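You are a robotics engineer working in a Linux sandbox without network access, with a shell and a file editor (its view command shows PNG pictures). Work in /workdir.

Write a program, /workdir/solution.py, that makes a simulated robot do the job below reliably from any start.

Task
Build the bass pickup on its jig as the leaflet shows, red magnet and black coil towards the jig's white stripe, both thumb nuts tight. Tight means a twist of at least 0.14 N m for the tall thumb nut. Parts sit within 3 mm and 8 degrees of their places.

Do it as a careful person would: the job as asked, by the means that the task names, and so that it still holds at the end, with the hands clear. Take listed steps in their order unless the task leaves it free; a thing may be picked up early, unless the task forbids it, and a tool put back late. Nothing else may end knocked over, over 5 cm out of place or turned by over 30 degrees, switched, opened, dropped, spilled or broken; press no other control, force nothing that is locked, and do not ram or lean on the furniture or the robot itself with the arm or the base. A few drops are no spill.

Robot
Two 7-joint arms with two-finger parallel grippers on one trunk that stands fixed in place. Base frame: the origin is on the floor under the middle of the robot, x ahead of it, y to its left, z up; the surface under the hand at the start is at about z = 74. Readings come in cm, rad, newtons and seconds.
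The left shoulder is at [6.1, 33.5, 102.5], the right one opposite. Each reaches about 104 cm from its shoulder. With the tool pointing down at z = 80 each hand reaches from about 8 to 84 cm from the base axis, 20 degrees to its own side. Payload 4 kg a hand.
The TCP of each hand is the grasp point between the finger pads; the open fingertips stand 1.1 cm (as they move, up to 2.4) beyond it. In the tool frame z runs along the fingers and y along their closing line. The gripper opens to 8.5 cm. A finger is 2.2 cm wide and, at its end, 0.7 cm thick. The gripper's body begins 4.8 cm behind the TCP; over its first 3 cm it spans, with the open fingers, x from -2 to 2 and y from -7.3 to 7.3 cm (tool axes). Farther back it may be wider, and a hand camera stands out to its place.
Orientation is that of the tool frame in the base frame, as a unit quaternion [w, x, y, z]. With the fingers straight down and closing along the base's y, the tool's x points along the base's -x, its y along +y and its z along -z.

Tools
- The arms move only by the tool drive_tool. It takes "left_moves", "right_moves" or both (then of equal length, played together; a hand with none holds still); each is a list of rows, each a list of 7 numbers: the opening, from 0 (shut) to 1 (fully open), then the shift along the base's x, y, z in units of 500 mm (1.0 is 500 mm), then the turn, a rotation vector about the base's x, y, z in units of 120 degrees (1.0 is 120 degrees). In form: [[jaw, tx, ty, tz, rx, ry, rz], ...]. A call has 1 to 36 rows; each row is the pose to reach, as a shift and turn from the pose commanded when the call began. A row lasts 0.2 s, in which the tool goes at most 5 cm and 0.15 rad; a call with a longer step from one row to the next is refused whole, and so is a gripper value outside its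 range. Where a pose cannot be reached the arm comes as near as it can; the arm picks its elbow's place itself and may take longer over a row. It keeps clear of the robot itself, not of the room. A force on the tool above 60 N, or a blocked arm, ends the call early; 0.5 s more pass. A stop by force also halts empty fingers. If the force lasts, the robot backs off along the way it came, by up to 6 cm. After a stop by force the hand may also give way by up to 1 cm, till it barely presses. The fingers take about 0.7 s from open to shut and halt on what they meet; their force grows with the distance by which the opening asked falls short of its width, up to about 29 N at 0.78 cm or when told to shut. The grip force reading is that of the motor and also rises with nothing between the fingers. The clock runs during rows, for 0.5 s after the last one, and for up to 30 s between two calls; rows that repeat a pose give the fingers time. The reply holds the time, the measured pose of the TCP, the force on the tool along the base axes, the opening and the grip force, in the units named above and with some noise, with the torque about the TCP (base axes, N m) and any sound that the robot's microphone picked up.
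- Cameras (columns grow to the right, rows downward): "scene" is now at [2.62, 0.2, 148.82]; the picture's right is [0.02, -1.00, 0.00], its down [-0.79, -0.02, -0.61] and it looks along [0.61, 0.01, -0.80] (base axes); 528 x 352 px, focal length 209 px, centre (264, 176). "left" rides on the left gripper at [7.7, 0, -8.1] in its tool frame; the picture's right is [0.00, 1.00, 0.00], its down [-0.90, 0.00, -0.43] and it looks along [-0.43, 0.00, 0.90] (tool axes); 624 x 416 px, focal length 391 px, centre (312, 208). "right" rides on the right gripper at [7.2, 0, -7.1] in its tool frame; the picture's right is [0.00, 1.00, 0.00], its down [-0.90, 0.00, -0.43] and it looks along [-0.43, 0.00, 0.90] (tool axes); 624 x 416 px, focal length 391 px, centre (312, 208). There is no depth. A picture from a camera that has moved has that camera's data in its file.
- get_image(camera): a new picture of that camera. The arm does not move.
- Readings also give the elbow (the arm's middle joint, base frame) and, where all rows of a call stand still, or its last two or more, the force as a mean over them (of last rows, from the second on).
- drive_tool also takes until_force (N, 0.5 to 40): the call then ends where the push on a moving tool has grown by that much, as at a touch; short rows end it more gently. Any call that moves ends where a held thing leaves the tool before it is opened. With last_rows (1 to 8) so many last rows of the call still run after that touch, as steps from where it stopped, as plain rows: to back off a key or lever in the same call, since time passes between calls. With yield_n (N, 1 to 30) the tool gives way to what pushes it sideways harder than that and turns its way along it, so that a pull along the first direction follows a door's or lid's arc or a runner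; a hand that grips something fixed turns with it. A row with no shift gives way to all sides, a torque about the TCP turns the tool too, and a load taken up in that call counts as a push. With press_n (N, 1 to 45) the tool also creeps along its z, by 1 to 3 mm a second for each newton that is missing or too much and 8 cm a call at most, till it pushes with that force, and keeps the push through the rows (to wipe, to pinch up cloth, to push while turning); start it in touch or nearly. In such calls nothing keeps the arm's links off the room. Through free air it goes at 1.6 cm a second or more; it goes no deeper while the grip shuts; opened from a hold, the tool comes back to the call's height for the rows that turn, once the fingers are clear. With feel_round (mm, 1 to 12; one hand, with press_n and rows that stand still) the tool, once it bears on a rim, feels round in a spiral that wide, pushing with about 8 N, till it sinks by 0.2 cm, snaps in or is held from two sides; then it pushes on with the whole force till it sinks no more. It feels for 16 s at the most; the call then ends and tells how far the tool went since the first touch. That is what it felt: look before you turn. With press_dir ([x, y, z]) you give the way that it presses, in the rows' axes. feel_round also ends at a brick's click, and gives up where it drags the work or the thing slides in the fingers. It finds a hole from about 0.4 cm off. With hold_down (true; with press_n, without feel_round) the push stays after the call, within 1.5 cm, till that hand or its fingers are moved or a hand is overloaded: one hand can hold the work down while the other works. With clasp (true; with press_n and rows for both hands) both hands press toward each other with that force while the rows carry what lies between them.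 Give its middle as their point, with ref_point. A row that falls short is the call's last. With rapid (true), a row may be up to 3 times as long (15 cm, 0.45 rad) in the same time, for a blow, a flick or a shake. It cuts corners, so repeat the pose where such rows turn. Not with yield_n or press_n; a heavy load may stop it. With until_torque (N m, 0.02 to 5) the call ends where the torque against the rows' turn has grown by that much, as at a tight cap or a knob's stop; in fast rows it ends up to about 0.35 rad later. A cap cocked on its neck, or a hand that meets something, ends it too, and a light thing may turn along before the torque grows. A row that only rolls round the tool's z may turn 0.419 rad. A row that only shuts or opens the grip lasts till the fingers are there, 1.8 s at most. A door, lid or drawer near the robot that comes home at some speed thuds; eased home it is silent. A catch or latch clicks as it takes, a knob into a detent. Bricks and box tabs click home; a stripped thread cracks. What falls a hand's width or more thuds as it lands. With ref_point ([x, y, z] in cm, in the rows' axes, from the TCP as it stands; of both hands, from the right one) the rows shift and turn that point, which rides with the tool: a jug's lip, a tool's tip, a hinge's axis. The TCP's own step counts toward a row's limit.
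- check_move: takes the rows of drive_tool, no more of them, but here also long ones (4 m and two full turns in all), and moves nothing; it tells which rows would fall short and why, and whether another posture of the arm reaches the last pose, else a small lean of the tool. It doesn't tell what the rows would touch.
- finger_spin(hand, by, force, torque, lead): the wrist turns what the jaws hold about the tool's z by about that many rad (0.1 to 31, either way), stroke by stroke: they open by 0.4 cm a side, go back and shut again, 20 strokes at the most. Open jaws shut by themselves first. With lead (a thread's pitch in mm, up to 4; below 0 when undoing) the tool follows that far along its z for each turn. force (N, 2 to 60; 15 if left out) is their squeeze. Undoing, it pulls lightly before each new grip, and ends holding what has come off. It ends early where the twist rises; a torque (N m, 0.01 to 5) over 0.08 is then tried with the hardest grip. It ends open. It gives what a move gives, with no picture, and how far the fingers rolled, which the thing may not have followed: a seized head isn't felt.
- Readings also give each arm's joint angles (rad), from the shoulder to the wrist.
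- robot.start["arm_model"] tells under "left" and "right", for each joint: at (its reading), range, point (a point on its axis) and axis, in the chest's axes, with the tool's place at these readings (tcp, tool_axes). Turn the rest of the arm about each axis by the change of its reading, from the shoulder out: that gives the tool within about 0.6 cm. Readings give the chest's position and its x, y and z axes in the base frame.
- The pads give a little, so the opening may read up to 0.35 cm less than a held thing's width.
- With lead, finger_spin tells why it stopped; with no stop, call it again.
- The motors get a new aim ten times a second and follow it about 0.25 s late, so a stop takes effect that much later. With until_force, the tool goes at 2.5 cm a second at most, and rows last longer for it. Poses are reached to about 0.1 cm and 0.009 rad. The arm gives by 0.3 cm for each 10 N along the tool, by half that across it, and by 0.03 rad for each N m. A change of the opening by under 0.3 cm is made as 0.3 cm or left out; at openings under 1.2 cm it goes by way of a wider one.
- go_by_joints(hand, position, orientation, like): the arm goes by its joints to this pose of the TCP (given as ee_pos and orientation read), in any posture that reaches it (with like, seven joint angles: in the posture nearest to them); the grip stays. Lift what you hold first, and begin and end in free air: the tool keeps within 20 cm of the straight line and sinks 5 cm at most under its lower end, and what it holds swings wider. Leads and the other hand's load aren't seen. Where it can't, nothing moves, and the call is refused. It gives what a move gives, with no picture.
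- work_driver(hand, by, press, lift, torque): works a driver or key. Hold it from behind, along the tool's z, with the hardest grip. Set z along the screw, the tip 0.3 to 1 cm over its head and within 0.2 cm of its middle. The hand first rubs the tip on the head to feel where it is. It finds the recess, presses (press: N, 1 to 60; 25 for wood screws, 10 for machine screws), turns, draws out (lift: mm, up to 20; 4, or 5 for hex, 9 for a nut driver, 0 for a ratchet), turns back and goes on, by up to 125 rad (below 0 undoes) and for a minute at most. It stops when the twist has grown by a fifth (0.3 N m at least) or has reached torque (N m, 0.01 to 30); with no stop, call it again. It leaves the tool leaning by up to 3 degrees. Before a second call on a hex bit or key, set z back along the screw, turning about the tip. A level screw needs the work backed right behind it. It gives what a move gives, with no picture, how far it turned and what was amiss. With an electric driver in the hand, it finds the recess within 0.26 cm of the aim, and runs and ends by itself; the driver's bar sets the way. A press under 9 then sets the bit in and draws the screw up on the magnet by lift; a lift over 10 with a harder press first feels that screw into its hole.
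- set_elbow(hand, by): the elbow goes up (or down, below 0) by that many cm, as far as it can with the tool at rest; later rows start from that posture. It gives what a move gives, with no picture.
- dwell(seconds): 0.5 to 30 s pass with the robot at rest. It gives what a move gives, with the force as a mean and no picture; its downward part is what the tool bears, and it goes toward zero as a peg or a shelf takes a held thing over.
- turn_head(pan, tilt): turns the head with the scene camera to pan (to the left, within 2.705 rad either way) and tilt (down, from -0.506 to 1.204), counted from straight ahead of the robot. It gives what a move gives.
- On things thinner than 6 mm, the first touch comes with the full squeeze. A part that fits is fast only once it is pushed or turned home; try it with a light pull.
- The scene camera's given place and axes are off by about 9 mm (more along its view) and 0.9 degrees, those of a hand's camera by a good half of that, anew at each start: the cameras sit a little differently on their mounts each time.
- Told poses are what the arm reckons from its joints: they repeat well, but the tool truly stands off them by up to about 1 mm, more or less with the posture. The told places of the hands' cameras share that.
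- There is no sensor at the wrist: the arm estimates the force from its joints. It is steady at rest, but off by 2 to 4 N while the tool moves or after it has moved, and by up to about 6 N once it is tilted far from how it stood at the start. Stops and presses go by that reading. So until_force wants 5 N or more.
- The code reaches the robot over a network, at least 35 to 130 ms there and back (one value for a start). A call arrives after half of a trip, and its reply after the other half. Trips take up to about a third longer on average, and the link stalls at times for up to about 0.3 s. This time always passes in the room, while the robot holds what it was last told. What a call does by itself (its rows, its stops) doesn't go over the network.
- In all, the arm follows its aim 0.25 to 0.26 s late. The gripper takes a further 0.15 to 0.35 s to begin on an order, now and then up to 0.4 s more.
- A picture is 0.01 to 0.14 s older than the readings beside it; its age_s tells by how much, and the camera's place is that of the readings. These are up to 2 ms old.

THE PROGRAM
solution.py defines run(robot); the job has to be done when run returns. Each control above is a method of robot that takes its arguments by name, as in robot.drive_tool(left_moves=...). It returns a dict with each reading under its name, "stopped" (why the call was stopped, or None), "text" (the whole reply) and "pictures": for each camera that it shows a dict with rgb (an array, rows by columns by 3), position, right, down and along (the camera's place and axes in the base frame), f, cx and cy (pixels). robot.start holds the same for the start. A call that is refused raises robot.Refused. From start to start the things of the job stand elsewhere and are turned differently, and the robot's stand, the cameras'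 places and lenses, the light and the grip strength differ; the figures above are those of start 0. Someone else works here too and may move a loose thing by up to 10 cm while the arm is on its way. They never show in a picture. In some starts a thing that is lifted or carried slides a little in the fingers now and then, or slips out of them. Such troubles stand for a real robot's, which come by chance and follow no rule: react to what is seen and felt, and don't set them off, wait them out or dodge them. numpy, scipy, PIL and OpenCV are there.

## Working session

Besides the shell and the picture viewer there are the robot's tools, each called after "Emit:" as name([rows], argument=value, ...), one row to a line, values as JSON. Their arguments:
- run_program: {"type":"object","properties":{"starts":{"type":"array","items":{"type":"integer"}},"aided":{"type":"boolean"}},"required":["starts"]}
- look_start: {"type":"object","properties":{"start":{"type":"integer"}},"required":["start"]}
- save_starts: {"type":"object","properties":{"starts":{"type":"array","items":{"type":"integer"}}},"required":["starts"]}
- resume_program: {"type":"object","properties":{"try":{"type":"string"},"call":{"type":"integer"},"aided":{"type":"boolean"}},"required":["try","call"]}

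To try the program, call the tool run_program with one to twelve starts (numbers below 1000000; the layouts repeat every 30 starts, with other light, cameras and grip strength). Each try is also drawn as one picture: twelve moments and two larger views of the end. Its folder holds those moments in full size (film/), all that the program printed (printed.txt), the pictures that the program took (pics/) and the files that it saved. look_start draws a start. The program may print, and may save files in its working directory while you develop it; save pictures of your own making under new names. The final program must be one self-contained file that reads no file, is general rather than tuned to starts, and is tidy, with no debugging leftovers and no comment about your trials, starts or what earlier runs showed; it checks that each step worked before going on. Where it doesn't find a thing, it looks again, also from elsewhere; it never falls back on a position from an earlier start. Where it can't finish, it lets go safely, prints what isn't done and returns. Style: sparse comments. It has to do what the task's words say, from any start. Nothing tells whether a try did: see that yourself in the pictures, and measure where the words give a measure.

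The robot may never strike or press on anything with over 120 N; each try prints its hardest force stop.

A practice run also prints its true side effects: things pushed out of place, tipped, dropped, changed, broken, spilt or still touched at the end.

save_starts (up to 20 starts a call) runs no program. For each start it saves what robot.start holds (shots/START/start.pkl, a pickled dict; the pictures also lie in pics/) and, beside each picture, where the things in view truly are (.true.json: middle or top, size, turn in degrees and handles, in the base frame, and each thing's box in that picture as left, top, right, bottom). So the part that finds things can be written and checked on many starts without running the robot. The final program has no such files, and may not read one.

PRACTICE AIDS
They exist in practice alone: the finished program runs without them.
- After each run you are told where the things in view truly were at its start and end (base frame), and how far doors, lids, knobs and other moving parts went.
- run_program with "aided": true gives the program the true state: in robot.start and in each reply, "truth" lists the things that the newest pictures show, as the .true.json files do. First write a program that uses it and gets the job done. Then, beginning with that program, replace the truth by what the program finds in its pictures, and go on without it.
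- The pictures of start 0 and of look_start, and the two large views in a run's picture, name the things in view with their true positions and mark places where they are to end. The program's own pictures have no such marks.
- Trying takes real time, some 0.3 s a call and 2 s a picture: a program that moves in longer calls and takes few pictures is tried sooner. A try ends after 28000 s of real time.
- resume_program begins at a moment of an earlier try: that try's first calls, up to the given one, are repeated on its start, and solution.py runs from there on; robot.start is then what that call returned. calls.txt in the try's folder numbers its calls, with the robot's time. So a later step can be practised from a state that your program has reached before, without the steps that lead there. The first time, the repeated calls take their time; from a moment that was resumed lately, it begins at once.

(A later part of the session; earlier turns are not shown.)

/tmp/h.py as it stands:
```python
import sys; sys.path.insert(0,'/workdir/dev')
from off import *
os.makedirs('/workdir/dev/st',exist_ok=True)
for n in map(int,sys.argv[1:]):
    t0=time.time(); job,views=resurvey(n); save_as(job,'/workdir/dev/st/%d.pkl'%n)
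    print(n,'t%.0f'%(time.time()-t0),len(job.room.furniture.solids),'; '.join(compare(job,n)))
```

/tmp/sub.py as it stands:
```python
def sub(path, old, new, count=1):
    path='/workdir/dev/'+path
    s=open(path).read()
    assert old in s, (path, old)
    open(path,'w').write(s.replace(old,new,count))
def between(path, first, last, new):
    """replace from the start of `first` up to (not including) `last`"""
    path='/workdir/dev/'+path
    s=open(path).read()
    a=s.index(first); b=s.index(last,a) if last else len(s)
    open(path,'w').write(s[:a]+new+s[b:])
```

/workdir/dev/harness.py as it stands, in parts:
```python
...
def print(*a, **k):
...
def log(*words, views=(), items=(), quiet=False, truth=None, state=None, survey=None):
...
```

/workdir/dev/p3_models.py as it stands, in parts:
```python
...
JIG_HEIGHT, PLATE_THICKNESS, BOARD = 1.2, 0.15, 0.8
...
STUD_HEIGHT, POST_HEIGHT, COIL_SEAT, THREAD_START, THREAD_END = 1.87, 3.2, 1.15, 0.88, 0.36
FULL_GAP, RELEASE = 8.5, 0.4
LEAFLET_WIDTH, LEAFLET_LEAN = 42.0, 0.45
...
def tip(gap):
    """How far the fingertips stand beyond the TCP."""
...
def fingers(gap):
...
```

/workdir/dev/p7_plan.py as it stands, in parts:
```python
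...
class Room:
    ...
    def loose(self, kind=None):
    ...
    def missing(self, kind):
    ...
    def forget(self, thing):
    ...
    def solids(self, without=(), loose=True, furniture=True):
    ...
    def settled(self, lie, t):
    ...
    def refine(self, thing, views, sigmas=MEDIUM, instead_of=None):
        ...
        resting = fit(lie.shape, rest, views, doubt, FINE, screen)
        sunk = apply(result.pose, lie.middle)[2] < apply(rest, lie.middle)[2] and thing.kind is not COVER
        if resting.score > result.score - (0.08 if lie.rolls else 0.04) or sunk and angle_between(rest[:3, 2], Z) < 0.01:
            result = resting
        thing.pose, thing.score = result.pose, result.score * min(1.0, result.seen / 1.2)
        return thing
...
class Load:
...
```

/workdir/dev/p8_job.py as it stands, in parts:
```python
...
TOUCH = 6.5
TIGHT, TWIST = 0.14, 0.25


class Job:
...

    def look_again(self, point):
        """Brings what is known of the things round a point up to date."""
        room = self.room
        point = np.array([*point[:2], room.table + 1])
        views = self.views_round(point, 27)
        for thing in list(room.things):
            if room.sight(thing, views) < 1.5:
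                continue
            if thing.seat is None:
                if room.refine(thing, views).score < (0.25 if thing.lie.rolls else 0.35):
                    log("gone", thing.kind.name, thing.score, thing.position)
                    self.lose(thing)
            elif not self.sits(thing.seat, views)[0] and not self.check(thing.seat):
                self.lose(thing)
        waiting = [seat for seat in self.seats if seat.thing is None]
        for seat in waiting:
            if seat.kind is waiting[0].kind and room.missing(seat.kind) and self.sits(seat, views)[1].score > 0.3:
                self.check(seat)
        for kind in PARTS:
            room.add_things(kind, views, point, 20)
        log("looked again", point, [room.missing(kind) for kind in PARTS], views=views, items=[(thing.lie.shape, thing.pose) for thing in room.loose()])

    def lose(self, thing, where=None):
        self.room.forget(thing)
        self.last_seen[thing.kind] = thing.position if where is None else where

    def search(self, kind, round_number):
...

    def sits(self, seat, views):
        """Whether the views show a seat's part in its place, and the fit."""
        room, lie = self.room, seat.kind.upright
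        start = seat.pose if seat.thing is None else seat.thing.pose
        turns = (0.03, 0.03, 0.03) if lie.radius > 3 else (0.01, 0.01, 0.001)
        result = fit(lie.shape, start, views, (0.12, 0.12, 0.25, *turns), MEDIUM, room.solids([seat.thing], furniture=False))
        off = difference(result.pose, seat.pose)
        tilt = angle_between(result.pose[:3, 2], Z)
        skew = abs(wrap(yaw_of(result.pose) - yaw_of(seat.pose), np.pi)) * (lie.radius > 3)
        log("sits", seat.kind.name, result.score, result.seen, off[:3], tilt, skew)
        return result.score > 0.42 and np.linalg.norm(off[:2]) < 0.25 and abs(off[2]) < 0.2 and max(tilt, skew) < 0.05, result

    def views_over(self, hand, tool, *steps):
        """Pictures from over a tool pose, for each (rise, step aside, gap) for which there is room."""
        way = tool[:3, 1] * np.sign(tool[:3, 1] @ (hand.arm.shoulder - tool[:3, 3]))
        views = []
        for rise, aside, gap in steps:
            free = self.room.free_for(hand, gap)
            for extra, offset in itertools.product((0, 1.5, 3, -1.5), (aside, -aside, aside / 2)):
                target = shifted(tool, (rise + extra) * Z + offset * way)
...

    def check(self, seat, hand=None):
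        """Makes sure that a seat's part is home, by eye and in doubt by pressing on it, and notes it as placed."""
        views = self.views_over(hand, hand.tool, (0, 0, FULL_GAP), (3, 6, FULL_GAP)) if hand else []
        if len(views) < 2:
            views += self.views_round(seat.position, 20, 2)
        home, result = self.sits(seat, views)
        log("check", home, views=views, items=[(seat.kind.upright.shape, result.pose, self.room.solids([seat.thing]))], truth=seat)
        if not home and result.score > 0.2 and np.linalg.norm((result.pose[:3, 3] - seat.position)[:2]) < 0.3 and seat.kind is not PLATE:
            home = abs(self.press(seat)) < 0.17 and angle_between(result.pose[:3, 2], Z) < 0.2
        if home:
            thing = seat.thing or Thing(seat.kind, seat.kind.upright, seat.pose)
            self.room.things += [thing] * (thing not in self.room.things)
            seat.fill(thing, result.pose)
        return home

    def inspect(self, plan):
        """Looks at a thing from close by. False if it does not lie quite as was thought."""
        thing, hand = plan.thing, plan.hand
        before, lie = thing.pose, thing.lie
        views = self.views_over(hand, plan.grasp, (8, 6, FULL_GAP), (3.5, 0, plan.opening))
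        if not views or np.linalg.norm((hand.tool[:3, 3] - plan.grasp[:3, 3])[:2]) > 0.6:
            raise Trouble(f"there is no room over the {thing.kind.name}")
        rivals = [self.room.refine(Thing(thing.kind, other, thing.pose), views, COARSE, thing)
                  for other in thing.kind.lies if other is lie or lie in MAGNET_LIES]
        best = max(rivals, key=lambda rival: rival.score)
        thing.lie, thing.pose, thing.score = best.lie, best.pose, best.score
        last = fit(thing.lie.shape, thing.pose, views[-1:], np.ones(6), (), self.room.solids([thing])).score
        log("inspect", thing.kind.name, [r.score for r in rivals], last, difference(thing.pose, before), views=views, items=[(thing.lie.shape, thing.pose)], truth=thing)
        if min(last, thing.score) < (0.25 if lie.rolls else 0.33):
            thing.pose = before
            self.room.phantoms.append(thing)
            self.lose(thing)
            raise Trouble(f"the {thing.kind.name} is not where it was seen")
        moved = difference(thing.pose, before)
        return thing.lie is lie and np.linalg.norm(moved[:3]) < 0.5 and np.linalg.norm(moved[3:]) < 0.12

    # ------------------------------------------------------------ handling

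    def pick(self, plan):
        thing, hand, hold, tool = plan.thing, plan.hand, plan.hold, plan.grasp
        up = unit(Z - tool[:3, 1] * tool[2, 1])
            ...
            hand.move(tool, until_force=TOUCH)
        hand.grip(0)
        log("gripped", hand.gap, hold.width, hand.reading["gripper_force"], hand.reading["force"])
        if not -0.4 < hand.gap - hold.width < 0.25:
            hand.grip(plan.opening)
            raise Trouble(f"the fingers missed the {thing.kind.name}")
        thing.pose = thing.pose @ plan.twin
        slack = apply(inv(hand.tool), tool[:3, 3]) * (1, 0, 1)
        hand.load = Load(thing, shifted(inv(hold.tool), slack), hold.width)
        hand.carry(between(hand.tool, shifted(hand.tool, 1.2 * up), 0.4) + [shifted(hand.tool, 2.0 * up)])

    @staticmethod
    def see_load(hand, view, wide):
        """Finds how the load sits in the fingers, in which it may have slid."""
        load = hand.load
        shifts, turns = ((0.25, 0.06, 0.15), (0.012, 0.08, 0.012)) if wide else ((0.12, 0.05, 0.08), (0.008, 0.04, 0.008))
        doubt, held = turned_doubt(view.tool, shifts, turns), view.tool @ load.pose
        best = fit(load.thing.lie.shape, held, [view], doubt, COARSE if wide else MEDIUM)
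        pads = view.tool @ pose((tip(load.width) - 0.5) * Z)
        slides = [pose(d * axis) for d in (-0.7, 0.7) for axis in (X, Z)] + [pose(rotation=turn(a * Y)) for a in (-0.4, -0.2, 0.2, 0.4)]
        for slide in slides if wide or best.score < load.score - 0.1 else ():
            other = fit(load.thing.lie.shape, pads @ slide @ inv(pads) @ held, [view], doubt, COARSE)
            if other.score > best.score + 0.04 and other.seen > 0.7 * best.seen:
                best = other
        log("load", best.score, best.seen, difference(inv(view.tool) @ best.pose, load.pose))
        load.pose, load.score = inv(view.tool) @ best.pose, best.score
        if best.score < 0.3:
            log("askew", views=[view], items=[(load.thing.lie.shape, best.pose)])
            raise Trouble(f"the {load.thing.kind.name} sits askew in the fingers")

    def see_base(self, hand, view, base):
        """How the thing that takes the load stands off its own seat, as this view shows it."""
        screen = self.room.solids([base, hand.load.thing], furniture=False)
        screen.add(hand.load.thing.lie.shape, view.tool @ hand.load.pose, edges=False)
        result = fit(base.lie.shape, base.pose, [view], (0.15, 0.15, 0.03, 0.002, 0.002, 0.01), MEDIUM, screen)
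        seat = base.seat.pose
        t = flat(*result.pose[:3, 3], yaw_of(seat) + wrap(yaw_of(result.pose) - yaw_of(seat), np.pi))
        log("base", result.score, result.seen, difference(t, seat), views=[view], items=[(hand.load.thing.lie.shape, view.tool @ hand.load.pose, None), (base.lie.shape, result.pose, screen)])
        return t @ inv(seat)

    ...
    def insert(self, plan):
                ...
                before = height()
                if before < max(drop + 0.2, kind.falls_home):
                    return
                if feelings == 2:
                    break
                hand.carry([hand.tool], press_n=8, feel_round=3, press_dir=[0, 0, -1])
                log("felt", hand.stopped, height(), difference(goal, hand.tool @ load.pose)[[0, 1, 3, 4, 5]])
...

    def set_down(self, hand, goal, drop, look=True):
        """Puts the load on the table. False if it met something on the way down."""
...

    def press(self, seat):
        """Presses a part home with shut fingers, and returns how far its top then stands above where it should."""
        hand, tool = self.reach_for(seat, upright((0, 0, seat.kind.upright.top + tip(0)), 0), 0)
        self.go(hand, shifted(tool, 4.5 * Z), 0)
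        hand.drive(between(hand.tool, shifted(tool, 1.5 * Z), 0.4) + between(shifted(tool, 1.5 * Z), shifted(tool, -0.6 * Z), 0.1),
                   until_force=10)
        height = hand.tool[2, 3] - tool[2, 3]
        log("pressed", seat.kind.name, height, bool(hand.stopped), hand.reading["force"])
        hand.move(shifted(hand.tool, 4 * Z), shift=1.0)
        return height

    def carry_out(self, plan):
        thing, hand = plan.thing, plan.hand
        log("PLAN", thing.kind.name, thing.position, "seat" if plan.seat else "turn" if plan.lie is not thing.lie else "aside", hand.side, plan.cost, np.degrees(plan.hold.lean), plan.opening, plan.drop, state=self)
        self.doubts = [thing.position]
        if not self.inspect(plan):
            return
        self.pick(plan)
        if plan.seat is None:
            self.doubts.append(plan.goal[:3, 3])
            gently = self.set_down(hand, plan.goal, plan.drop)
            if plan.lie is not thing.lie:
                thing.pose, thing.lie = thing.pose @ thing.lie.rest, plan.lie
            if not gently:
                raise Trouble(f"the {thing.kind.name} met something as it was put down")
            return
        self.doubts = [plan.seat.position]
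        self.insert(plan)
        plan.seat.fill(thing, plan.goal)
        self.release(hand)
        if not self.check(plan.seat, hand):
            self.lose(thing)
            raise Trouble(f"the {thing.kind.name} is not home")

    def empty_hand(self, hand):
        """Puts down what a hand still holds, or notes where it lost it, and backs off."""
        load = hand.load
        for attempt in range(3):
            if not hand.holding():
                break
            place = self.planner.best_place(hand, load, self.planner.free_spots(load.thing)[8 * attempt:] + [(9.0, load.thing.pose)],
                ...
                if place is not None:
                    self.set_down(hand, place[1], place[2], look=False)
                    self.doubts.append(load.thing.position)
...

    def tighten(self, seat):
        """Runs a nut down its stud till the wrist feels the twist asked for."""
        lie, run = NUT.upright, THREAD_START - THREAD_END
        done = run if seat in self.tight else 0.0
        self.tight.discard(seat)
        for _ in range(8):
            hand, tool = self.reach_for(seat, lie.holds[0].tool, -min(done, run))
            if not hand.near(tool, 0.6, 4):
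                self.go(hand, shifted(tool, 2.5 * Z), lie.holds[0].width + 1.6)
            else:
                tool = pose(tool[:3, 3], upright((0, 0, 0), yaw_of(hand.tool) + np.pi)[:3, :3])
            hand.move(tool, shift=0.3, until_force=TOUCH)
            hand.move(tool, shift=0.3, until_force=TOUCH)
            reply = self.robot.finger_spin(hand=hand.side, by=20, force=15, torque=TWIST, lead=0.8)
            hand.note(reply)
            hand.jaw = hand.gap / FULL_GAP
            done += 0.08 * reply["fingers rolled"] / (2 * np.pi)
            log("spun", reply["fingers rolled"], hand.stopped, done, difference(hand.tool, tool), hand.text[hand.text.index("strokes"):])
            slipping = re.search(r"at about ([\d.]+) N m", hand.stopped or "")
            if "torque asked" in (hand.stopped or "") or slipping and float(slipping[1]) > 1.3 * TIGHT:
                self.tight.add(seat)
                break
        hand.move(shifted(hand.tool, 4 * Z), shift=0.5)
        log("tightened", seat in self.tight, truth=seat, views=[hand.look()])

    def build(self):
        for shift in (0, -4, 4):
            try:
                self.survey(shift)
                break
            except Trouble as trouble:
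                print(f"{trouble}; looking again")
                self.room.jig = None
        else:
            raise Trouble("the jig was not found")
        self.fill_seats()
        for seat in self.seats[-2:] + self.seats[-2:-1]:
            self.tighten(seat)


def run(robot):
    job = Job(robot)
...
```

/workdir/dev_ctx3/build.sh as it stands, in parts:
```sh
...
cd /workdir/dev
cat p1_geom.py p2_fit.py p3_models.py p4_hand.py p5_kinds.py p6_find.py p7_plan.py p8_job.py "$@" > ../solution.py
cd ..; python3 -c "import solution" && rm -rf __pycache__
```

```bash
cd /workdir/dev; python3 - <<'E'
import sys; sys.path.insert(0,'/tmp')
from sub import *
between('p7_plan.py','''        sunk = apply(result.pose''','''        thing.pose, thing.score = result.pose''','''        sunk = apply(result.pose, lie.middle)[2] < apply(rest, lie.middle)[2] and rest[2, 3] < self.table + BOARD + 0.1
        if resting.score > result.score - (0.08 if lie.rolls else 0.04) or sunk and angle_between(rest[:3, 2], Z) < 0.01:
            result = resting
''')
between('p8_job.py','    def look_again','    def lose(','''    def look_again(self, point):
        """Brings what is known of the things round a point up to date."""
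        room = self.room
        point = np.array([*point[:2], room.table + 1])
        views = self.views_round(point, 27)
        room.follow_boards(views)
        for thing in room.loose():
            if room.sight(thing, views) > 1.5 and room.refine(thing, views).score < (0.25 if thing.lie.rolls else 0.35):
                log("gone", thing.kind.name, thing.score, thing.position)
                self.lose(thing)
        waiting = [seat for seat in self.seats if seat.thing is None]
        for seat in waiting:
            if seat.kind is waiting[0].kind and room.missing(seat.kind):
                result = self.sits(seat, views)[1]
                if result.score > 0.3 and colour_share(Thing(seat.kind, seat.kind.upright, result.pose), views) > 0.3:
                    self.check(seat)
        for kind in PARTS:
            room.add_things(kind, views, point, 20, 0.06)
        placed = [seat for seat in self.seats if seat.thing is not None]
        for seat in placed if not any(map(room.missing, PARTS)) else ():
            if seat.kind.lies is placed[-1].kind.lies and room.sight(seat.thing, views) > 1.5:
                if not self.sits(seat, views)[0] and not self.check(seat):
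                    room.add_things(seat.kind, views, point, 20, 0.06)
        log("looked again", point, [room.missing(kind) for kind in PARTS], views=views, items=[(thing.lie.shape, thing.pose) for thing in room.loose()])

''')
between('p8_job.py','    def sits(','    def views_over','''    def sits(self, seat, views):
        """Whether the views show a seat's part in its place on the jig, and the fit."""
        room, lie, jig = self.room, seat.kind.upright, self.room.jig
        seen = fit(jig.lie.shape, jig.pose, views, (0.1, 0.1, 0.08, 0.002, 0.002, 0.004), MEDIUM, room.solids([jig], furniture=False))
        error = seen.pose @ inv(jig.pose) if seen.score > 0.3 else np.eye(4)
        start = error @ (seat.pose if seat.thing is None else seat.thing.pose)
        turns = (0.03, 0.03, 0.03) if lie.radius > 3 else (0.01, 0.01, 0.001)
        screen = Shape().add(room.solids([seat.thing], furniture=False), error, edges=False)
        result = fit(lie.shape, start, views, (0.12, 0.12, 0.25, *turns), MEDIUM, screen)
        result.pose = inv(error) @ result.pose
        off = np.linalg.norm((result.pose[:3, 3] - seat.position)[:2])
        heights = apply(result.pose, lie.outline)[:, 2] - apply(seat.pose, lie.outline)[:, 2]
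        skew = abs(wrap(yaw_of(result.pose) - yaw_of(seat.pose), np.pi)) * (lie.radius > 3)
        proud = 0.27 if seat.kind is not COVER else 0.2 if seat.tries < 4 else 0.4
        log("sits", seat.kind.name, result.score, result.seen, result.pose[:3, 3] - seat.position, heights.min(), heights.max(), skew, "jig", seen.score, difference(seen.pose, jig.pose)[:3])
        return (result.score > (0.35 if seat.kind is POLE else 0.42) and off < 0.25 and skew < 0.07
                and heights.max() < proud and heights.min() > -0.27 - RUN * (seat.kind is NUT)), result

''')
between('p8_job.py','    def check(','    # ------------------------------------------------------------ handling','''    def check(self, seat, hand=None):
        """Makes sure that a seat's part is home, by eye and in doubt by pressing on it, and notes how it is."""
        for pressed in (False, True):
            views = self.views_over(hand, hand.tool, (0, 0, FULL_GAP), (3, 6, FULL_GAP)) if hand else []
            if len(views) < 2:
                views += self.views_round(seat.position, 20, 2)
            home, result = self.sits(seat, views)
            log("check", home, views=views, items=[(seat.kind.upright.shape, result.pose, self.room.solids([seat.thing]))], truth=seat)
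            nearly = np.linalg.norm((result.pose[:3, 3] - seat.position)[:2]) < 0.35 and result.pose[2, 2] > 0.98
            if home or pressed or not nearly or result.score < 0.2 or seat.kind in (PLATE, NUT):
                break
            hand, height = self.press(seat)
            if abs(height) < 0.17 and seat.kind is not COVER:
                home = True
                break
        thing = seat.thing or Thing(seat.kind, seat.kind.upright, seat.pose)
        self.lose(thing)
        if home:
            self.room.things.append(thing)
            seat.fill(thing, result.pose)
        elif result.score > 0.5:
            self.room.things.append(Thing(seat.kind, seat.kind.upright, result.pose, result.score))
        return home

    def inspect(self, plan):
        """Looks at a thing from close by. False if it does not lie quite as was thought."""
        room, thing, hand = self.room, plan.thing, plan.hand
        before, lie = thing.pose, thing.lie
        views = self.views_over(hand, plan.grasp, (8, 6, FULL_GAP), (3.5, 0, plan.opening))
        if not views or np.linalg.norm((hand.tool[:3, 3] - plan.grasp[:3, 3])[:2]) > 0.6:
            raise Trouble(f"there is no room over the {thing.kind.name}")
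        starts = [before] + [room.settled(lie, before @ pose(d * X)) for d in (-0.4, 0.4) if lie.rolls]
        rivals = [room.refine(Thing(thing.kind, lie, start), views, COARSE, thing) for start in starts]
        best = max(rivals, key=lambda rival: rival.score)
        last = fit(lie.shape, best.pose, views[-1:], np.ones(6), (), room.solids([thing])).score
        log("inspect", thing.kind.name, [r.score for r in rivals], last, difference(best.pose, before), [room.refine(Thing(thing.kind, other, before), views, COARSE, thing).score for other in MAGNET_LIES if lie in MAGNET_LIES], views=views, items=[(lie.shape, best.pose)], truth=thing)
        if min(last, best.score) < (0.22 if lie.rolls else 0.33):
            room.phantoms.append(thing)
            self.lose(thing)
            raise Trouble(f"the {thing.kind.name} is not where it was seen")
        thing.pose, thing.score = best.pose, best.score
        moved = difference(thing.pose, before)
        return np.linalg.norm(moved[:3]) < 0.5 and np.linalg.norm(moved[3:]) < 0.12

''')
between('p8_job.py','''        hand.grip(0)
        log("gripped"''','''    @staticmethod
    def see_load''','''        hand.grip(0)
        log("gripped", hand.gap, hold.width, hand.reading["gripper_force"], hand.reading["force"])
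        if not max(hold.width - 0.4, hold.width / 2) < hand.gap < hold.width + 0.3:
            hand.grip(plan.opening)
            raise Trouble(f"the fingers missed the {thing.kind.name}")
        if thing.lie in MAGNET_LIES and hold.width < 2 and not self.gauge(hand, thing):
            hand.grip(plan.opening)
            hand.move(over, shift=0.5)
            return False
        thing.pose = thing.pose @ plan.twin
        slack = apply(inv(hand.tool), tool[:3, 3]) * (1, 0, 1)
        hand.load = Load(thing, shifted(inv(hold.tool), slack), hand.gap)
        hand.carry(between(hand.tool, shifted(hand.tool, 1.2 * up), 0.4) + [shifted(hand.tool, 2.0 * up)])
        return True

    @staticmethod
    def gauge(hand, magnet):
        """Tells by its width whether a magnet lies flat or on its side. False if that is not as was thought."""
        gaps = []
        for _ in range(4):
            hand.grip(0)
            gaps.append(hand.gap)
        log("gauged", gaps)
        before, magnet.lie = magnet.lie, MAGNET_LIES[0 if np.mean(gaps) > 1.045 else 1]
        return magnet.lie is before

    def slide(self, plan):
        hand, over = plan.hand, shifted(plan.grasp, 1.2 * Z)
        hand.drive(between(hand.tool, over, 0.5) + between(over, shifted(plan.grasp, -0.7 * Z), 0.15), until_force=TOUCH)
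        log("touched", bool(hand.stopped), difference(hand.tool, plan.grasp))
        end = plan.goal @ plan.twin @ plan.hold.tool
        hand.drive(between(hand.tool, pose((*end[:2, 3], hand.tool[2, 3]), end[:3, :3]), 0.25, 0.03), press_n=8, press_dir=[0, 0, -1])
        log("slid", hand.stopped, difference(hand.tool, end), hand.reading["force"])
        hand.move(shifted(hand.tool, 4 * Z), shift=0.8)
        self.lose(plan.thing, plan.goal[:3, 3])
        self.look_again(plan.goal[:3, 3])

''')
sub('p8_job.py','''        doubt, held = turned_doubt(view.tool, shifts, turns), view.tool @ load.pose''','''        if load.thing.kind is PLATE:
            turns = (0.05, turns[1], turns[1])
        doubt, held = turned_doubt(view.tool, shifts, turns), view.tool @ load.pose''')
sub('p8_job.py','''                if before < max(drop + 0.2, kind.falls_home):
                    return''','''                if before < max(drop + 0.2, kind.falls_home):
                    if kind is COVER and before > 0.08:
                        self.wiggle(hand)
                        log("wiggled", height(), difference(goal, hand.tool @ load.pose))
                    return''')
sub('p8_job.py','''    @staticmethod
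    def release(hand):''','''    @staticmethod
    def wiggle(hand):
        """Works a part down with a light push and small circles."""
        steps = [(0.12 * np.cos(a), 0.12 * np.sin(a), 0, 0, 0, 0.015 * np.sin(a / 3)) for a in np.arange(30) * np.pi / 5]
        hand.drive([nudged(hand.tool, np.array(step)) for step in steps] + [hand.tool], rest=2, press_n=12, press_dir=[0, 0, -1])

    @staticmethod
    def release(hand):''')
between('p8_job.py','    def press(','    def empty_hand','''    def press(self, seat):
        """Presses a part home with shut fingers. Returns the hand, and how far the part still stands proud."""
        hand, tool = self.reach_for(seat, upright((0, 0, seat.kind.upright.top + tip(0)), 0), 0)
        self.go(hand, shifted(tool, 4.5 * Z), 0)
        hand.drive(between(hand.tool, shifted(tool, 1.5 * Z), 0.4) + between(shifted(tool, 1.5 * Z), shifted(tool, -0.6 * Z), 0.1),
                   until_force=10)
        log("pressed", seat.kind.name, hand.tool[2, 3] - tool[2, 3], bool(hand.stopped), hand.reading["force"])
        if hand.stopped and (hand.tool[2, 3] - tool[2, 3] > 0.15 or seat.kind is COVER):
            self.wiggle(hand)
            log("wiggled", hand.tool[2, 3] - tool[2, 3])
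        height = hand.tool[2, 3] - tool[2, 3]
        hand.move(shifted(hand.tool, 4 * Z), shift=1.0)
        return hand, height

    def carry_out(self, plan):
        thing, hand = plan.thing, plan.hand
        log("PLAN", thing.kind.name, thing.position, "seat" if plan.seat else "slide" if plan.level is not None else "turn" if plan.lie is not thing.lie else "aside", hand.side, plan.cost, np.degrees(plan.hold.lean), plan.hold.width, plan.opening, plan.drop, state=self)
        self.doubts = [thing.position]
        if not self.inspect(plan):
            return
        if plan.level is not None:
            self.slide(plan)
        elif self.pick(plan):
            (self.lay if plan.seat is None else self.fit_in)(plan)

    def lay(self, plan):
        thing, turning = plan.thing, plan.lie is not plan.thing.lie
        self.doubts.append(plan.goal[:3, 3])
        gently = self.set_down(plan.hand, plan.goal, plan.drop, turning)
        if turning:
            thing.pose, thing.lie = thing.pose @ thing.lie.rest, plan.lie
        if not gently:
            raise Trouble(f"the {thing.kind.name} met something as it was put down")

    def fit_in(self, plan):
        self.doubts = [plan.seat.position]
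        self.insert(plan)
        plan.seat.fill(plan.thing, plan.goal)
        self.release(plan.hand)
        if not self.check(plan.seat, plan.hand):
            raise Trouble(f"the {plan.thing.kind.name} is not home")

''')
sub('p8_job.py','def set_down(self, hand, goal, drop, look=True):','def set_down(self, hand, goal, drop, look):')
sub('p8_job.py','place[2], look=False)','place[2], False)')
between('p8_job.py','    def tighten(','def run(robot)','''    def tighten(self, seat):
        """Runs a nut down its stud till the wrist feels the twist asked for."""
        hold, self.doubts = NUT.upright.holds[0], [seat.position]
        done = RUN if seat in self.tight else seat.position[2] - seat.thing.position[2]
        self.tight.discard(seat)
        for _ in range(7):
            hand, tool = self.reach_for(seat, hold.tool, 0)
            tool[2, 3] = seat.position[2] + hold.tool[2, 3] - min(done, RUN)
            if not hand.near(tool, 0.6, 4):
                self.go(hand, shifted(tool, 2.5 * Z), hold.width + 1.6)
            else:
                tool = pose(tool[:3, 3], upright((0, 0, 0), yaw_of(hand.tool) + np.pi)[:3, :3])
            hand.move(tool, shift=0.3, until_force=TOUCH)
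            hand.move(tool, shift=0.3, until_force=TOUCH)
            reply = self.robot.finger_spin(hand=hand.side, by=20, force=15, torque=TWIST, lead=10 * THREAD_PITCH)
            hand.note(reply)
            hand.jaw = hand.gap / FULL_GAP
            done += THREAD_PITCH * reply["fingers rolled"] / (2 * np.pi)
            log("spun", reply["fingers rolled"], hand.stopped, done, difference(hand.tool, tool), hand.gap, hand.text[hand.text.index("strokes"):])
            slipping = re.search(r"at about ([\\d.]+) N m", hand.stopped or "")
            firm = "torque asked" in (hand.stopped or "") or slipping and float(slipping[1]) > 1.3 * TIGHT
            if firm:
                break
        hand.move(shifted(hand.tool, 4 * Z), shift=0.5)
        seat.thing.pose[2, 3] = seat.position[2] - min(done, RUN)
        home, result = self.sits(seat, self.views_over(hand, hand.tool, (0, 0, FULL_GAP), (3, 6, FULL_GAP)))
        log("tightened", firm, home, result.pose[2, 3] - seat.position[2], truth=seat)
        if not (firm and home):
            raise Trouble("a thumb nut does not come tight")
        seat.thing.pose[2, 3] = seat.position[2] - RUN
        self.tight.add(seat)

    def build(self):
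        for shift in (0, -4, 4):
            try:
                self.survey(shift)
                break
            except Trouble as trouble:
                print(f"{trouble}; looking again")
                self.room.jig = None
        else:
            raise Trouble("the jig was not found")
        first, second = self.seats[-2:]
        for _ in range(4):
            self.fill_seats()
            try:
                for seat in (first, second, first):
                    self.tighten(seat)
                return
            except Trouble as trouble:
                with contextlib.suppress(Trouble):
                    self.recover(trouble)


''')
sub('p8_job.py','TIGHT, TWIST = 0.14, 0.25','TIGHT, TWIST = 0.14, 0.25\nRUN = THREAD_START - THREAD_END')
sub('p3_models.py','FULL_GAP, RELEASE = 8.5, 0.4','THREAD_PITCH = 0.08\nFULL_GAP, RELEASE = 8.5, 0.4')
E
grep -h "spun\|tightened" ../runs/021_start3/log.txt | cut -c1-330; bash build.sh harness.py; python3 -m pyflakes ../solution.py 2>&1 | head
```

```text
c443 spun 16.06 None 0.20 [-0.12 -0.12 -0.13|-0.005 0.013 2.789] strokes: 6 
c446 spun 15.71 None 0.40 [-0.17 -0.15 -0.19|-0.002 -0.009 0.002] strokes: 6 
c449 spun 6.41 the twist at the wrist rose to the torque asked for 0.49 [-0.20 -0.14 -0.15|0.010 -0.009 2.692] strokes: 5
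c451 tightened True  T[[[61.60 -4.60 77.90] 59.00 0]] <o119=c451>
c455 spun 15.53 None 0.20 [-0.07 0.03 -0.12|-0.015 0.006 -2.964] strokes: 6 
c458 spun 15.71 None 0.40 [-0.14 0.02 -0.10|-0.006 -0.003 -0.000] strokes: 6 
c461 spun 7.75 it turns too hard, or the strokes slip, at about 0.24 N m 0.50 [-0.10 -0.04 0.01|0.006 0.005 1.349] strokes: 5
c463 tightened True  T[[[61.60 -17.40 77.90] 39.00 0]] <o120=c463>
c467 spun 3.91 the twist at the wrist rose to the torque asked for 0.57 [-0.14 -0.16 0.03|-0.000 0.006 -0.820] strokes: 4
c469 tightened True  T[[[61.60 -4.60 77.90] 59.00 0]] <o121=c469>
python3.13: No module named pyflakes
```

```bash
cd /workdir/dev; python3 - <<'E'
import sys; sys.path.insert(0,'/tmp')
from sub import *
sub('p8_job.py','''        self.room.forget(thing)
        self.last_seen''','''        self.room.forget(thing)
        self.tight.discard(thing.seat)
        self.last_seen''')
sub('p8_job.py','''        if not (firm and home):
            raise''','''        if not firm and result.pose[2, 3] > seat.position[2] - 0.1:
            self.lose(seat.thing)
            self.room.things.append(Thing(NUT, NUT.upright, result.pose))
        if not (firm and home):
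            raise''')
E
bash build.sh harness.py
cp /tmp/sub.py /tmp/h.py /workdir/dev/
```

```text
(no output)
```

Emit:
run_program(starts=[0,1,8,20], aided=true)

```text
start 0: the program ran to its end; ended at 1994 s after 827 calls; force stops 0; side effects: none; picture: runs/025_start0/film.png
truly, at the start (base frame, cm): brass base plate middle [57.1, -4.6, 75.6], turned -105.0 degrees; red bar magnet middle [75.2, 29.4, 75.0], turned 55.0 degrees; black coil middle [72.4, -10.3, 74.7], turned 93.0 degrees; pole piece middle [47.1, -3.6, 75.2], turned -67.0 degrees; pole piece middle [79.2, -37.4, 76.0], turned 158.0 degrees; pole piece middle [71.4, -30.9, 76.0], turned 158.0 degrees; blue bar magnet middle [70.8, 9.8, 75.3], turned -179.0 degrees; cream coil middle [77.1, 0.7, 74.7], turned -141.0 degrees; pole piece middle [66.1, -18.9, 75.2], turned -178.0 degrees; pole piece middle [53.8, 6.6, 75.2], turned -171.0 degrees; pole piece middle [70.1, -38.2, 76.0], turned 79.0 degrees; pickup cover middle [60.3, 23.7, 76.4], turned 141.0 degrees; tall thumb nut middle [87.5, -27.4, 74.8], turned 44.0 degrees; tall thumb nut middle [49.5, -39.1, 74.8], turned -100.0 degrees; cover board middle [68.6, 18.2, 74.7], turned -95.0 degrees; burnt valve middle [66.6, 35.5, 79.1], turned -90.0 degrees
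truly, at the end (base frame, cm): brass base plate middle [66.6, -6.0, 76.8], turned -90.0 degrees; pickup cover middle [66.6, -6.0, 77.2], turned 90.0 degrees; tall thumb nut middle [49.5, -39.1, 74.8], turned -100.0 degrees; red cage nut middle [65.4, 56.2, 91.0], turned -90.0 degrees; burnt valve middle [66.6, 35.5, 79.1], turned -90.0 degrees; valve cage middle [65.4, 56.2, 84.7], turned -90.0 degrees; valve holding block middle [66.6, 35.5, 75.0], turned -90.0 degrees; folded blue t-shirt middle [14.4, -73.4, 77.1], turned -179.0 degrees
c395 the cover is not home; looking again
c429 the cover is not home; looking again
c467 the cover is not home; looking again
c504 the left arm finds no way to [ 47. -38.  80.]; looking again
c524 the left arm finds no way to [ 47. -38.  80.]; looking again
c544 the left arm finds no way to [ 47. -38.  80.]; looking again
c564 the left arm finds no way to [ 47. -38.  80.]; looking again
c584 the left arm finds no way to [ 47. -38.  80.]; looking again
c604 the left arm finds no way to [ 47. -38.  80.]; looking again
c624 the left arm finds no way to [ 47. -38.  80.]; looking again
c648 the left arm finds no way to [ 47. -38.  80.]; looking again
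c668 the left arm finds no way to [ 47. -38.  80.]; looking again
c688 the left arm finds no way to [ 47. -38.  80.]; looking again
c708 the left arm finds no way to [ 47. -38.  80.]; looking again
c731 the left arm finds no way to [ 47. -38.  80.]; looking again
c751 the left arm finds no way to [ 47. -38.  80.]; looking again
c771 the left arm finds no way to [ 47. -38.  80.]; looking again
c791 the left arm finds no way to [ 47. -38.  80.]; looking again
c814 the left arm finds no way to [ 47. -38.  80.]; looking again
c826 Stopped: the thumb nut could not be put in its place
c827 Not done: thumb nut not in place, thumb nut not in place, thumb nut not tight, thumb nut not tight
c827 real time 2247 s, cpu 130 s

start 1: the program ran to its end; ended at 1482 s after 590 calls; force stops 0; side effects: none; picture: runs/025_start1/film.png
truly, at the start (base frame, cm): brass base plate middle [67.1, 9.8, 76.4], turned 114.0 degrees; red bar magnet middle [63.6, 22.2, 74.5], turned -25.0 degrees; black coil middle [70.1, -38.0, 75.5], turned 84.0 degrees; pole piece middle [48.8, -22.0, 75.2], turned 113.0 degrees; pole piece middle [45.1, -17.5, 75.2], turned -12.0 degrees; pole piece middle [55.8, -51.0, 75.2], turned -52.0 degrees; pole piece middle [75.4, -43.5, 75.2], turned -112.0 degrees; blue bar magnet middle [68.8, -2.7, 74.5], turned -2.0 degrees; cream coil middle [69.1, -18.1, 74.7], turned 90.0 degrees; pole piece middle [38.6, -0.3, 75.2], turned 113.0 degrees; pole piece middle [65.1, -13.4, 75.2], turned 121.0 degrees; pole piece middle [62.5, -31.3, 76.0], turned -87.0 degrees; pole piece middle [73.5, -21.2, 75.2], turned 165.0 degrees; pickup cover middle [42.6, 13.4, 76.2], turned -140.0 degrees; tall thumb nut middle [39.2, -14.0,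 74.8], turned -59.0 degrees; tall thumb nut middle [47.2, -5.9, 74.8], turned 73.0 degrees
truly, at the end (base frame, cm): brass base plate middle [56.6, -10.9, 76.8], turned 90.0 degrees; pole piece middle [57.8, -11.9, 77.6], turned 172.0 degrees; pole piece middle [57.8, -10.0, 77.6], turned 56.0 degrees; pole piece middle [55.4, -11.9, 77.6], turned -12.0 degrees; pole piece middle [55.5, -8.1, 77.6], turned 146.0 degrees; pole piece middle [57.8, -8.1, 77.6], turned -169.0 degrees; pole piece middle [55.5, -10.0, 77.6], turned -12.0 degrees; pickup cover middle [56.6, -11.1, 77.0], turned -90.0 degrees; tall thumb nut middle [56.6, -4.6, 77.9], turned 33.0 degrees; tall thumb nut middle [56.6, -17.4, 77.9], turned -165.0 degrees; red cage nut middle [55.4, 51.2, 91.0], turned -90.0 degrees; new valve middle [55.4, 44.7, 83.6], turned -90.0 degrees; valve cage middle [55.4, 51.2, 84.7], turned -90.0 degrees; valve amplifier tone knob middle [50.3, 51.5, 77.2], turned to 0.0 degrees (shut 0.0, open 300.0); burnt valve middle [56.6, 30.5, 79.1], turned -90.0 degrees; valve amplifier volume knob middle [50.3, 57.2, 77.2], turned to 0.0 degrees (shut 0.0, open 300.0)
truly, parts that move: valve amplifier tone knob turns from 0 (shut) to 300 (open) degrees: 0 at the start, 0 to 0 on the way, 0 at the end; valve amplifier volume knob turns from 0 (shut) to 300 (open) degrees: 0 at the start, 0 to 0 on the way, 0 at the end
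c109 the red magnet is not where it was seen; looking again
c183 the fingers missed the red magnet; looking again
c219 the fingers met something over the red magnet; looking again
c228 the red magnet is not where it was seen; looking again
c590 The pickup is built.
c590 real time 1905 s, cpu 105 s

start 8: the program ran to its end; ended at 1094 s after 460 calls; force stops 0; side effects: none; picture: runs/025_start8/film.png
truly, at the start (base frame, cm): brass base plate middle [61.6, 14.3, 77.1], turned -93.0 degrees; red bar magnet middle [69.5, -1.9, 74.5], turned 80.0 degrees; black coil middle [75.5, -19.4, 74.7], turned 169.0 degrees; pole piece middle [73.0, -22.6, 74.5], turned 178.0 degrees; pole piece middle [65.1, -30.6, 76.0], turned -14.0 degrees; pole piece middle [55.1, -19.2, 75.2], turned -91.0 degrees; pole piece middle [43.9, -14.1, 75.2], turned -66.0 degrees; blue bar magnet middle [47.4, -5.0, 74.5], turned 4.0 degrees; cream coil middle [39.2, -26.3, 74.7], turned 43.0 degrees; pole piece middle [71.2, -47.0, 75.2], turned -101.0 degrees; pole piece middle [42.4, -9.9, 75.2], turned 161.0 degrees; pole piece middle [50.4, -17.4, 75.2], turned 88.0 degrees; pole piece middle [66.4, -25.6, 76.0], turned 130.0 degrees; pickup cover middle [47.2, 14.8, 76.4], turned -116.0 degrees; tall thumb nut middle [68.0, -12.2, 74.8], turned 115.0 degrees; tall thumb nut middle [81.2, -39.7, 74.8], turned -22.0 degrees
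truly, at the end (base frame, cm): brass base plate middle [61.5, -11.0, 76.8], turned -90.0 degrees; red bar magnet middle [60.3, -11.0, 75.9], turned 90.0 degrees; black coil middle [60.4, -11.0, 77.1], turned -90.0 degrees; pole piece middle [60.5, -12.0, 77.6], turned 153.0 degrees; pole piece middle [62.7, -13.8, 77.6], turned 69.0 degrees; pole piece middle [43.9, -14.1, 75.2], turned -66.0 degrees; cream coil middle [62.7, -11.0, 77.1], turned 90.0 degrees; pole piece middle [60.4, -10.1, 77.6], turned -10.0 degrees; pole piece middle [60.4, -8.2, 77.6], turned -146.0 degrees; pole piece middle [62.7, -11.9, 77.6], turned -148.0 degrees; pickup cover middle [47.2, 14.8, 76.4], turned -116.0 degrees; tall thumb nut middle [68.0, -12.2, 74.8], turned 115.0 degrees; tall thumb nut middle [81.2, -39.7, 74.8], turned -22.0 degrees; red cage nut middle [60.4, 51.2, 91.0], turned -90.0 degrees; new valve middle [60.4, 44.7, 83.6], turned -90.0 degrees; valve cage middle [60.4, 51.2, 84.7], turned -90.0 degrees
truly, parts that move: valve amplifier tone knob turns from 0 (shut) to 300 (open) degrees: 0 at the start, 0 to 0 on the way, 0 at the end
c182 the pole piece is not where it was seen; looking again
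c247 the pole piece is not where it was seen; looking again
c258 the pole piece is not where it was seen; looking again
c339 there is no way to take the pole piece; looking again
c350 the pole piece is not where it was seen; looking again
c362 there is no way to take the pole piece; looking again
c374 the pole piece is not where it was seen; looking again
c386 the pole piece is not where it was seen; looking again
c397 there is no way to take the pole piece; looking again
c423 the pole piece is not where it was seen; looking again
c434 the pole piece is not where it was seen; looking again
c445 the pole piece is not where it was seen; looking again
c456 Stopped: the pole piece could not be put in its place
c460 Not done: pole piece not in place, cover not in place, thumb nut not in place, thumb nut not in place, thumb nut not tight, thumb nut not tight
c460 real time 1470 s, cpu 387 s

start 20: the program ran to its end; ended at 585 s after 315 calls; force stops 0; side effects: va burnt tipped; va burnt was pushed out of place; picture: runs/025_start20/film.png
truly, at the start (base frame, cm): brass base plate middle [58.7, 8.1, 77.0], turned 95.0 degrees; red bar magnet middle [64.1, 33.9, 74.5], turned -120.0 degrees; black coil middle [58.1, -44.4, 74.7], turned -134.0 degrees; pole piece middle [59.9, -31.1, 76.0], turned 130.0 degrees; pole piece middle [43.3, -39.7, 75.2], turned -135.0 degrees; pole piece middle [63.6, -10.7, 75.2], turned 106.0 degrees; blue bar magnet middle [41.2, 0.0, 74.5], turned -106.0 degrees; cream coil middle [71.9, -21.2, 75.1], turned -80.0 degrees; pole piece middle [73.6, -33.4, 75.2], turned -175.0 degrees; pole piece middle [65.7, -2.5, 75.2], turned 111.0 degrees; pole piece middle [56.5, -27.6, 76.0], turned -41.0 degrees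; pole piece middle [43.1, -36.4, 75.2], turned -35.0 degrees; pickup cover middle [43.2, 18.9, 76.2], turned -63.0 degrees; tall thumb nut middle [40.7, -31.1, 74.8], turned 123.0 degrees; tall thumb nut middle [71.0, -3.0, 74.8], turned -14.0 degrees; pole piece board middle [58.8, -26.9, 74.8], turned -93.0 degrees
truly, at the end (base frame, cm): brass base plate middle [56.7, -6.0, 76.8], turned 90.0 degrees; red bar magnet middle [64.1, 33.9, 74.5], turned -121.0 degrees; black coil middle [58.1, -44.4, 74.7], turned -134.0 degrees; blue bar magnet middle [41.2, 0.0, 74.5], turned -106.0 degrees; cream coil middle [71.9, -21.2, 75.1], turned -80.0 degrees; pole piece middle [65.7, -2.5, 75.2], turned 111.0 degrees; pickup cover middle [43.2, 18.9, 76.2], turned -63.0 degrees; tall thumb nut middle [40.7, -31.1, 74.8], turned 123.0 degrees; tall thumb nut middle [71.0, -3.0, 74.8], turned -14.0 degrees; new valve middle [55.4, 49.7, 83.6], turned -90.0 degrees; valve cage middle [55.4, 56.2, 84.7], turned -90.0 degrees; valve holding block middle [56.6, 35.5, 75.0], turned -90.0 degrees; pole piece board middle [58.8, -26.9, 74.8], turned -93.0 degrees; valve amplifier middle [59.8, 56.0, 82.7], turned -90.0 degrees; cover board middle [57.3, 16.7, 74.7], turned -86.0 degrees
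truly, parts that move: valve amplifier tone knob turns from 0 (shut) to 300 (open) degrees: 0 at the start, 0 to 0 on the way, 0 at the end; valve amplifier volume knob turns from 0 (shut) to 300 (open) degrees: 0 at the start, 0 to 0 on the way, 0 at the end
c123 the red magnet is not where it was seen; looking again
c314 Stopped: the red magnet could not be put in its place
c315 Not done: red magnet not in place, blue magnet not in place, black coil not in place, cream coil not in place, pole piece not in place, pole piece not in place, pole piece not in place, pole piece not in place, pole piece not in place, pole piece not in place, pole piece not in place, pole piece not in place, cover not in place, thumb nut not in place, thumb nut not in place, thumb nut not tight, thumb nut not tight
c315 real time 718 s, cpu 100 s
```

```bash
cd /workdir/runs; cut -c1-200 025_start20/log.txt | grep -v candidate | head -90
```

```text
c52 board [57.74 16.24] -83.77 0.09 
c52 leaflet [75.21 42.6 ] 4.50 11.48 
c52 surveyed [56.6  -5.97 75.18] 
c64 PLAN base plate [58.78  8.22 75.37] seat right 0.01 0.00 0.38 2.18 0.00 
c68 inspect base plate [0.79] 0.77 [-0.06 -0.02 -0.03|-0.005 -0.001 0.001] []  T[[[58.70 8.10 77.00] 95.00 1]] <o001=c66> <o002=c68>
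c69 descended [0.08 -0.04 -0.01|0.002 0.001 -0.001] False 2.16 
c70 gripped 0.40 0.38 34.10 [1.10 2.40 1.70] 
c73 load 0.77 0.72 [0.03 -0.02 -0.04|-0.007 -0.004 0.001] 
c73 base 0.61 0.33 [0.03 0.02 0.01|0.000 0.000 -0.004]  <o003=c73>
c73 error [0.00 -0.09 0.04|0.001 -0.005 -0.006] 
c75 load 0.78 0.72 [0.01 -0.00 -0.01|0.001 0.001 0.000] 
c75 base 0.62 0.32 [0.04 -0.01 0.01|0.000 0.000 -0.006]  <o004=c75>
c75 error [-0.02 0.03 -0.02|-0.001 0.004 0.002] 
c76 descent False 0.04 0.00 [-0.06 -0.02  0.01  0.    0.  ] [-0.20 1.00 1.50] 
c82 sits base plate 0.79 1.86 [ 0.09 -0.02  0.02] -0.02 0.05 0.00 jig 0.66 [ 0.01 -0.    0.01] 
c82 check True  T[[[56.70 -6.00 76.80] 90.00 0]] <o005=c80> <o006=c82>
c119 PLAN red magnet [63.38 33.81 74.89] seat left 0.50 0.00 1.08 2.88 0.00 
c123 inspect red magnet [0.26] 0.16 [0.21 0.73 2.09|-0.070 -0.240 -0.008] [0.26 0.20]  T[[[64.10 33.90 74.50] -121.00 0]] <o007=c121> <o008=c123>
the red magnet is not where it was seen; looking again
c130 sits red magnet 0.00 0.00 [0. 0. 0.] 0.00 0.00 0.00 jig 0.00 [0. 0. 0.] 
c130 looked again [63.38 33.81 74.98] [0 1 1 0 1 0 1 0]  <o009=c126> <o010=c128> <o011=c130>
c150 via clearing left False None [5.73 4.53 -2.08|0.100 -0.239 -0.783] 
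c152 swing 
c157 via clearing left False None [-57.62 15.88 10.60|-0.061 0.445 -0.255] 
c170 via clearing right False None [-0.04 0.08 -0.73|0.002 0.012 0.002] 
c174 swing 
c176 no view the right arm finds no way to [ 86. -12.  88.] 
c176 via clearing right False None [-5.39 5.05 -2.86|0.112 -0.225 -0.770] 
c178 swing 
c181 via clearing right False None [-36.70 -17.41 3.09|-0.174 0.425 0.770] 
c183 swing 
c184 no view the right arm cannot change its posture: it found no way there; nothing moved 
c184 via clearing right False None [-5.90 -9.67 -3.59|-0.292 0.382 1.284] 
c186 swing 
c221 via clearing right False None [-47.63 -17.41 3.06|-0.179 0.428 0.767] 
c223 swing 
c259 via clearing left False None [-61.56 -17.43 -2.85|-0.174 -0.430 0.768] 
c261 swing 
c262 no view the left arm finds no way to [18.  2. 85.] 
c262 via clearing left False None [-11.70 -5.37 -5.66|0.293 0.381 -1.288] 
c264 swing 
Stopped: the red magnet could not be put in its place
Not done: red magnet not in place, blue magnet not in place, black coil not in place, cream coil not in place, pole piece not in place, pole piece not in place, pole piece not in place, pole piece not
real time 718 s, cpu 100 s
```

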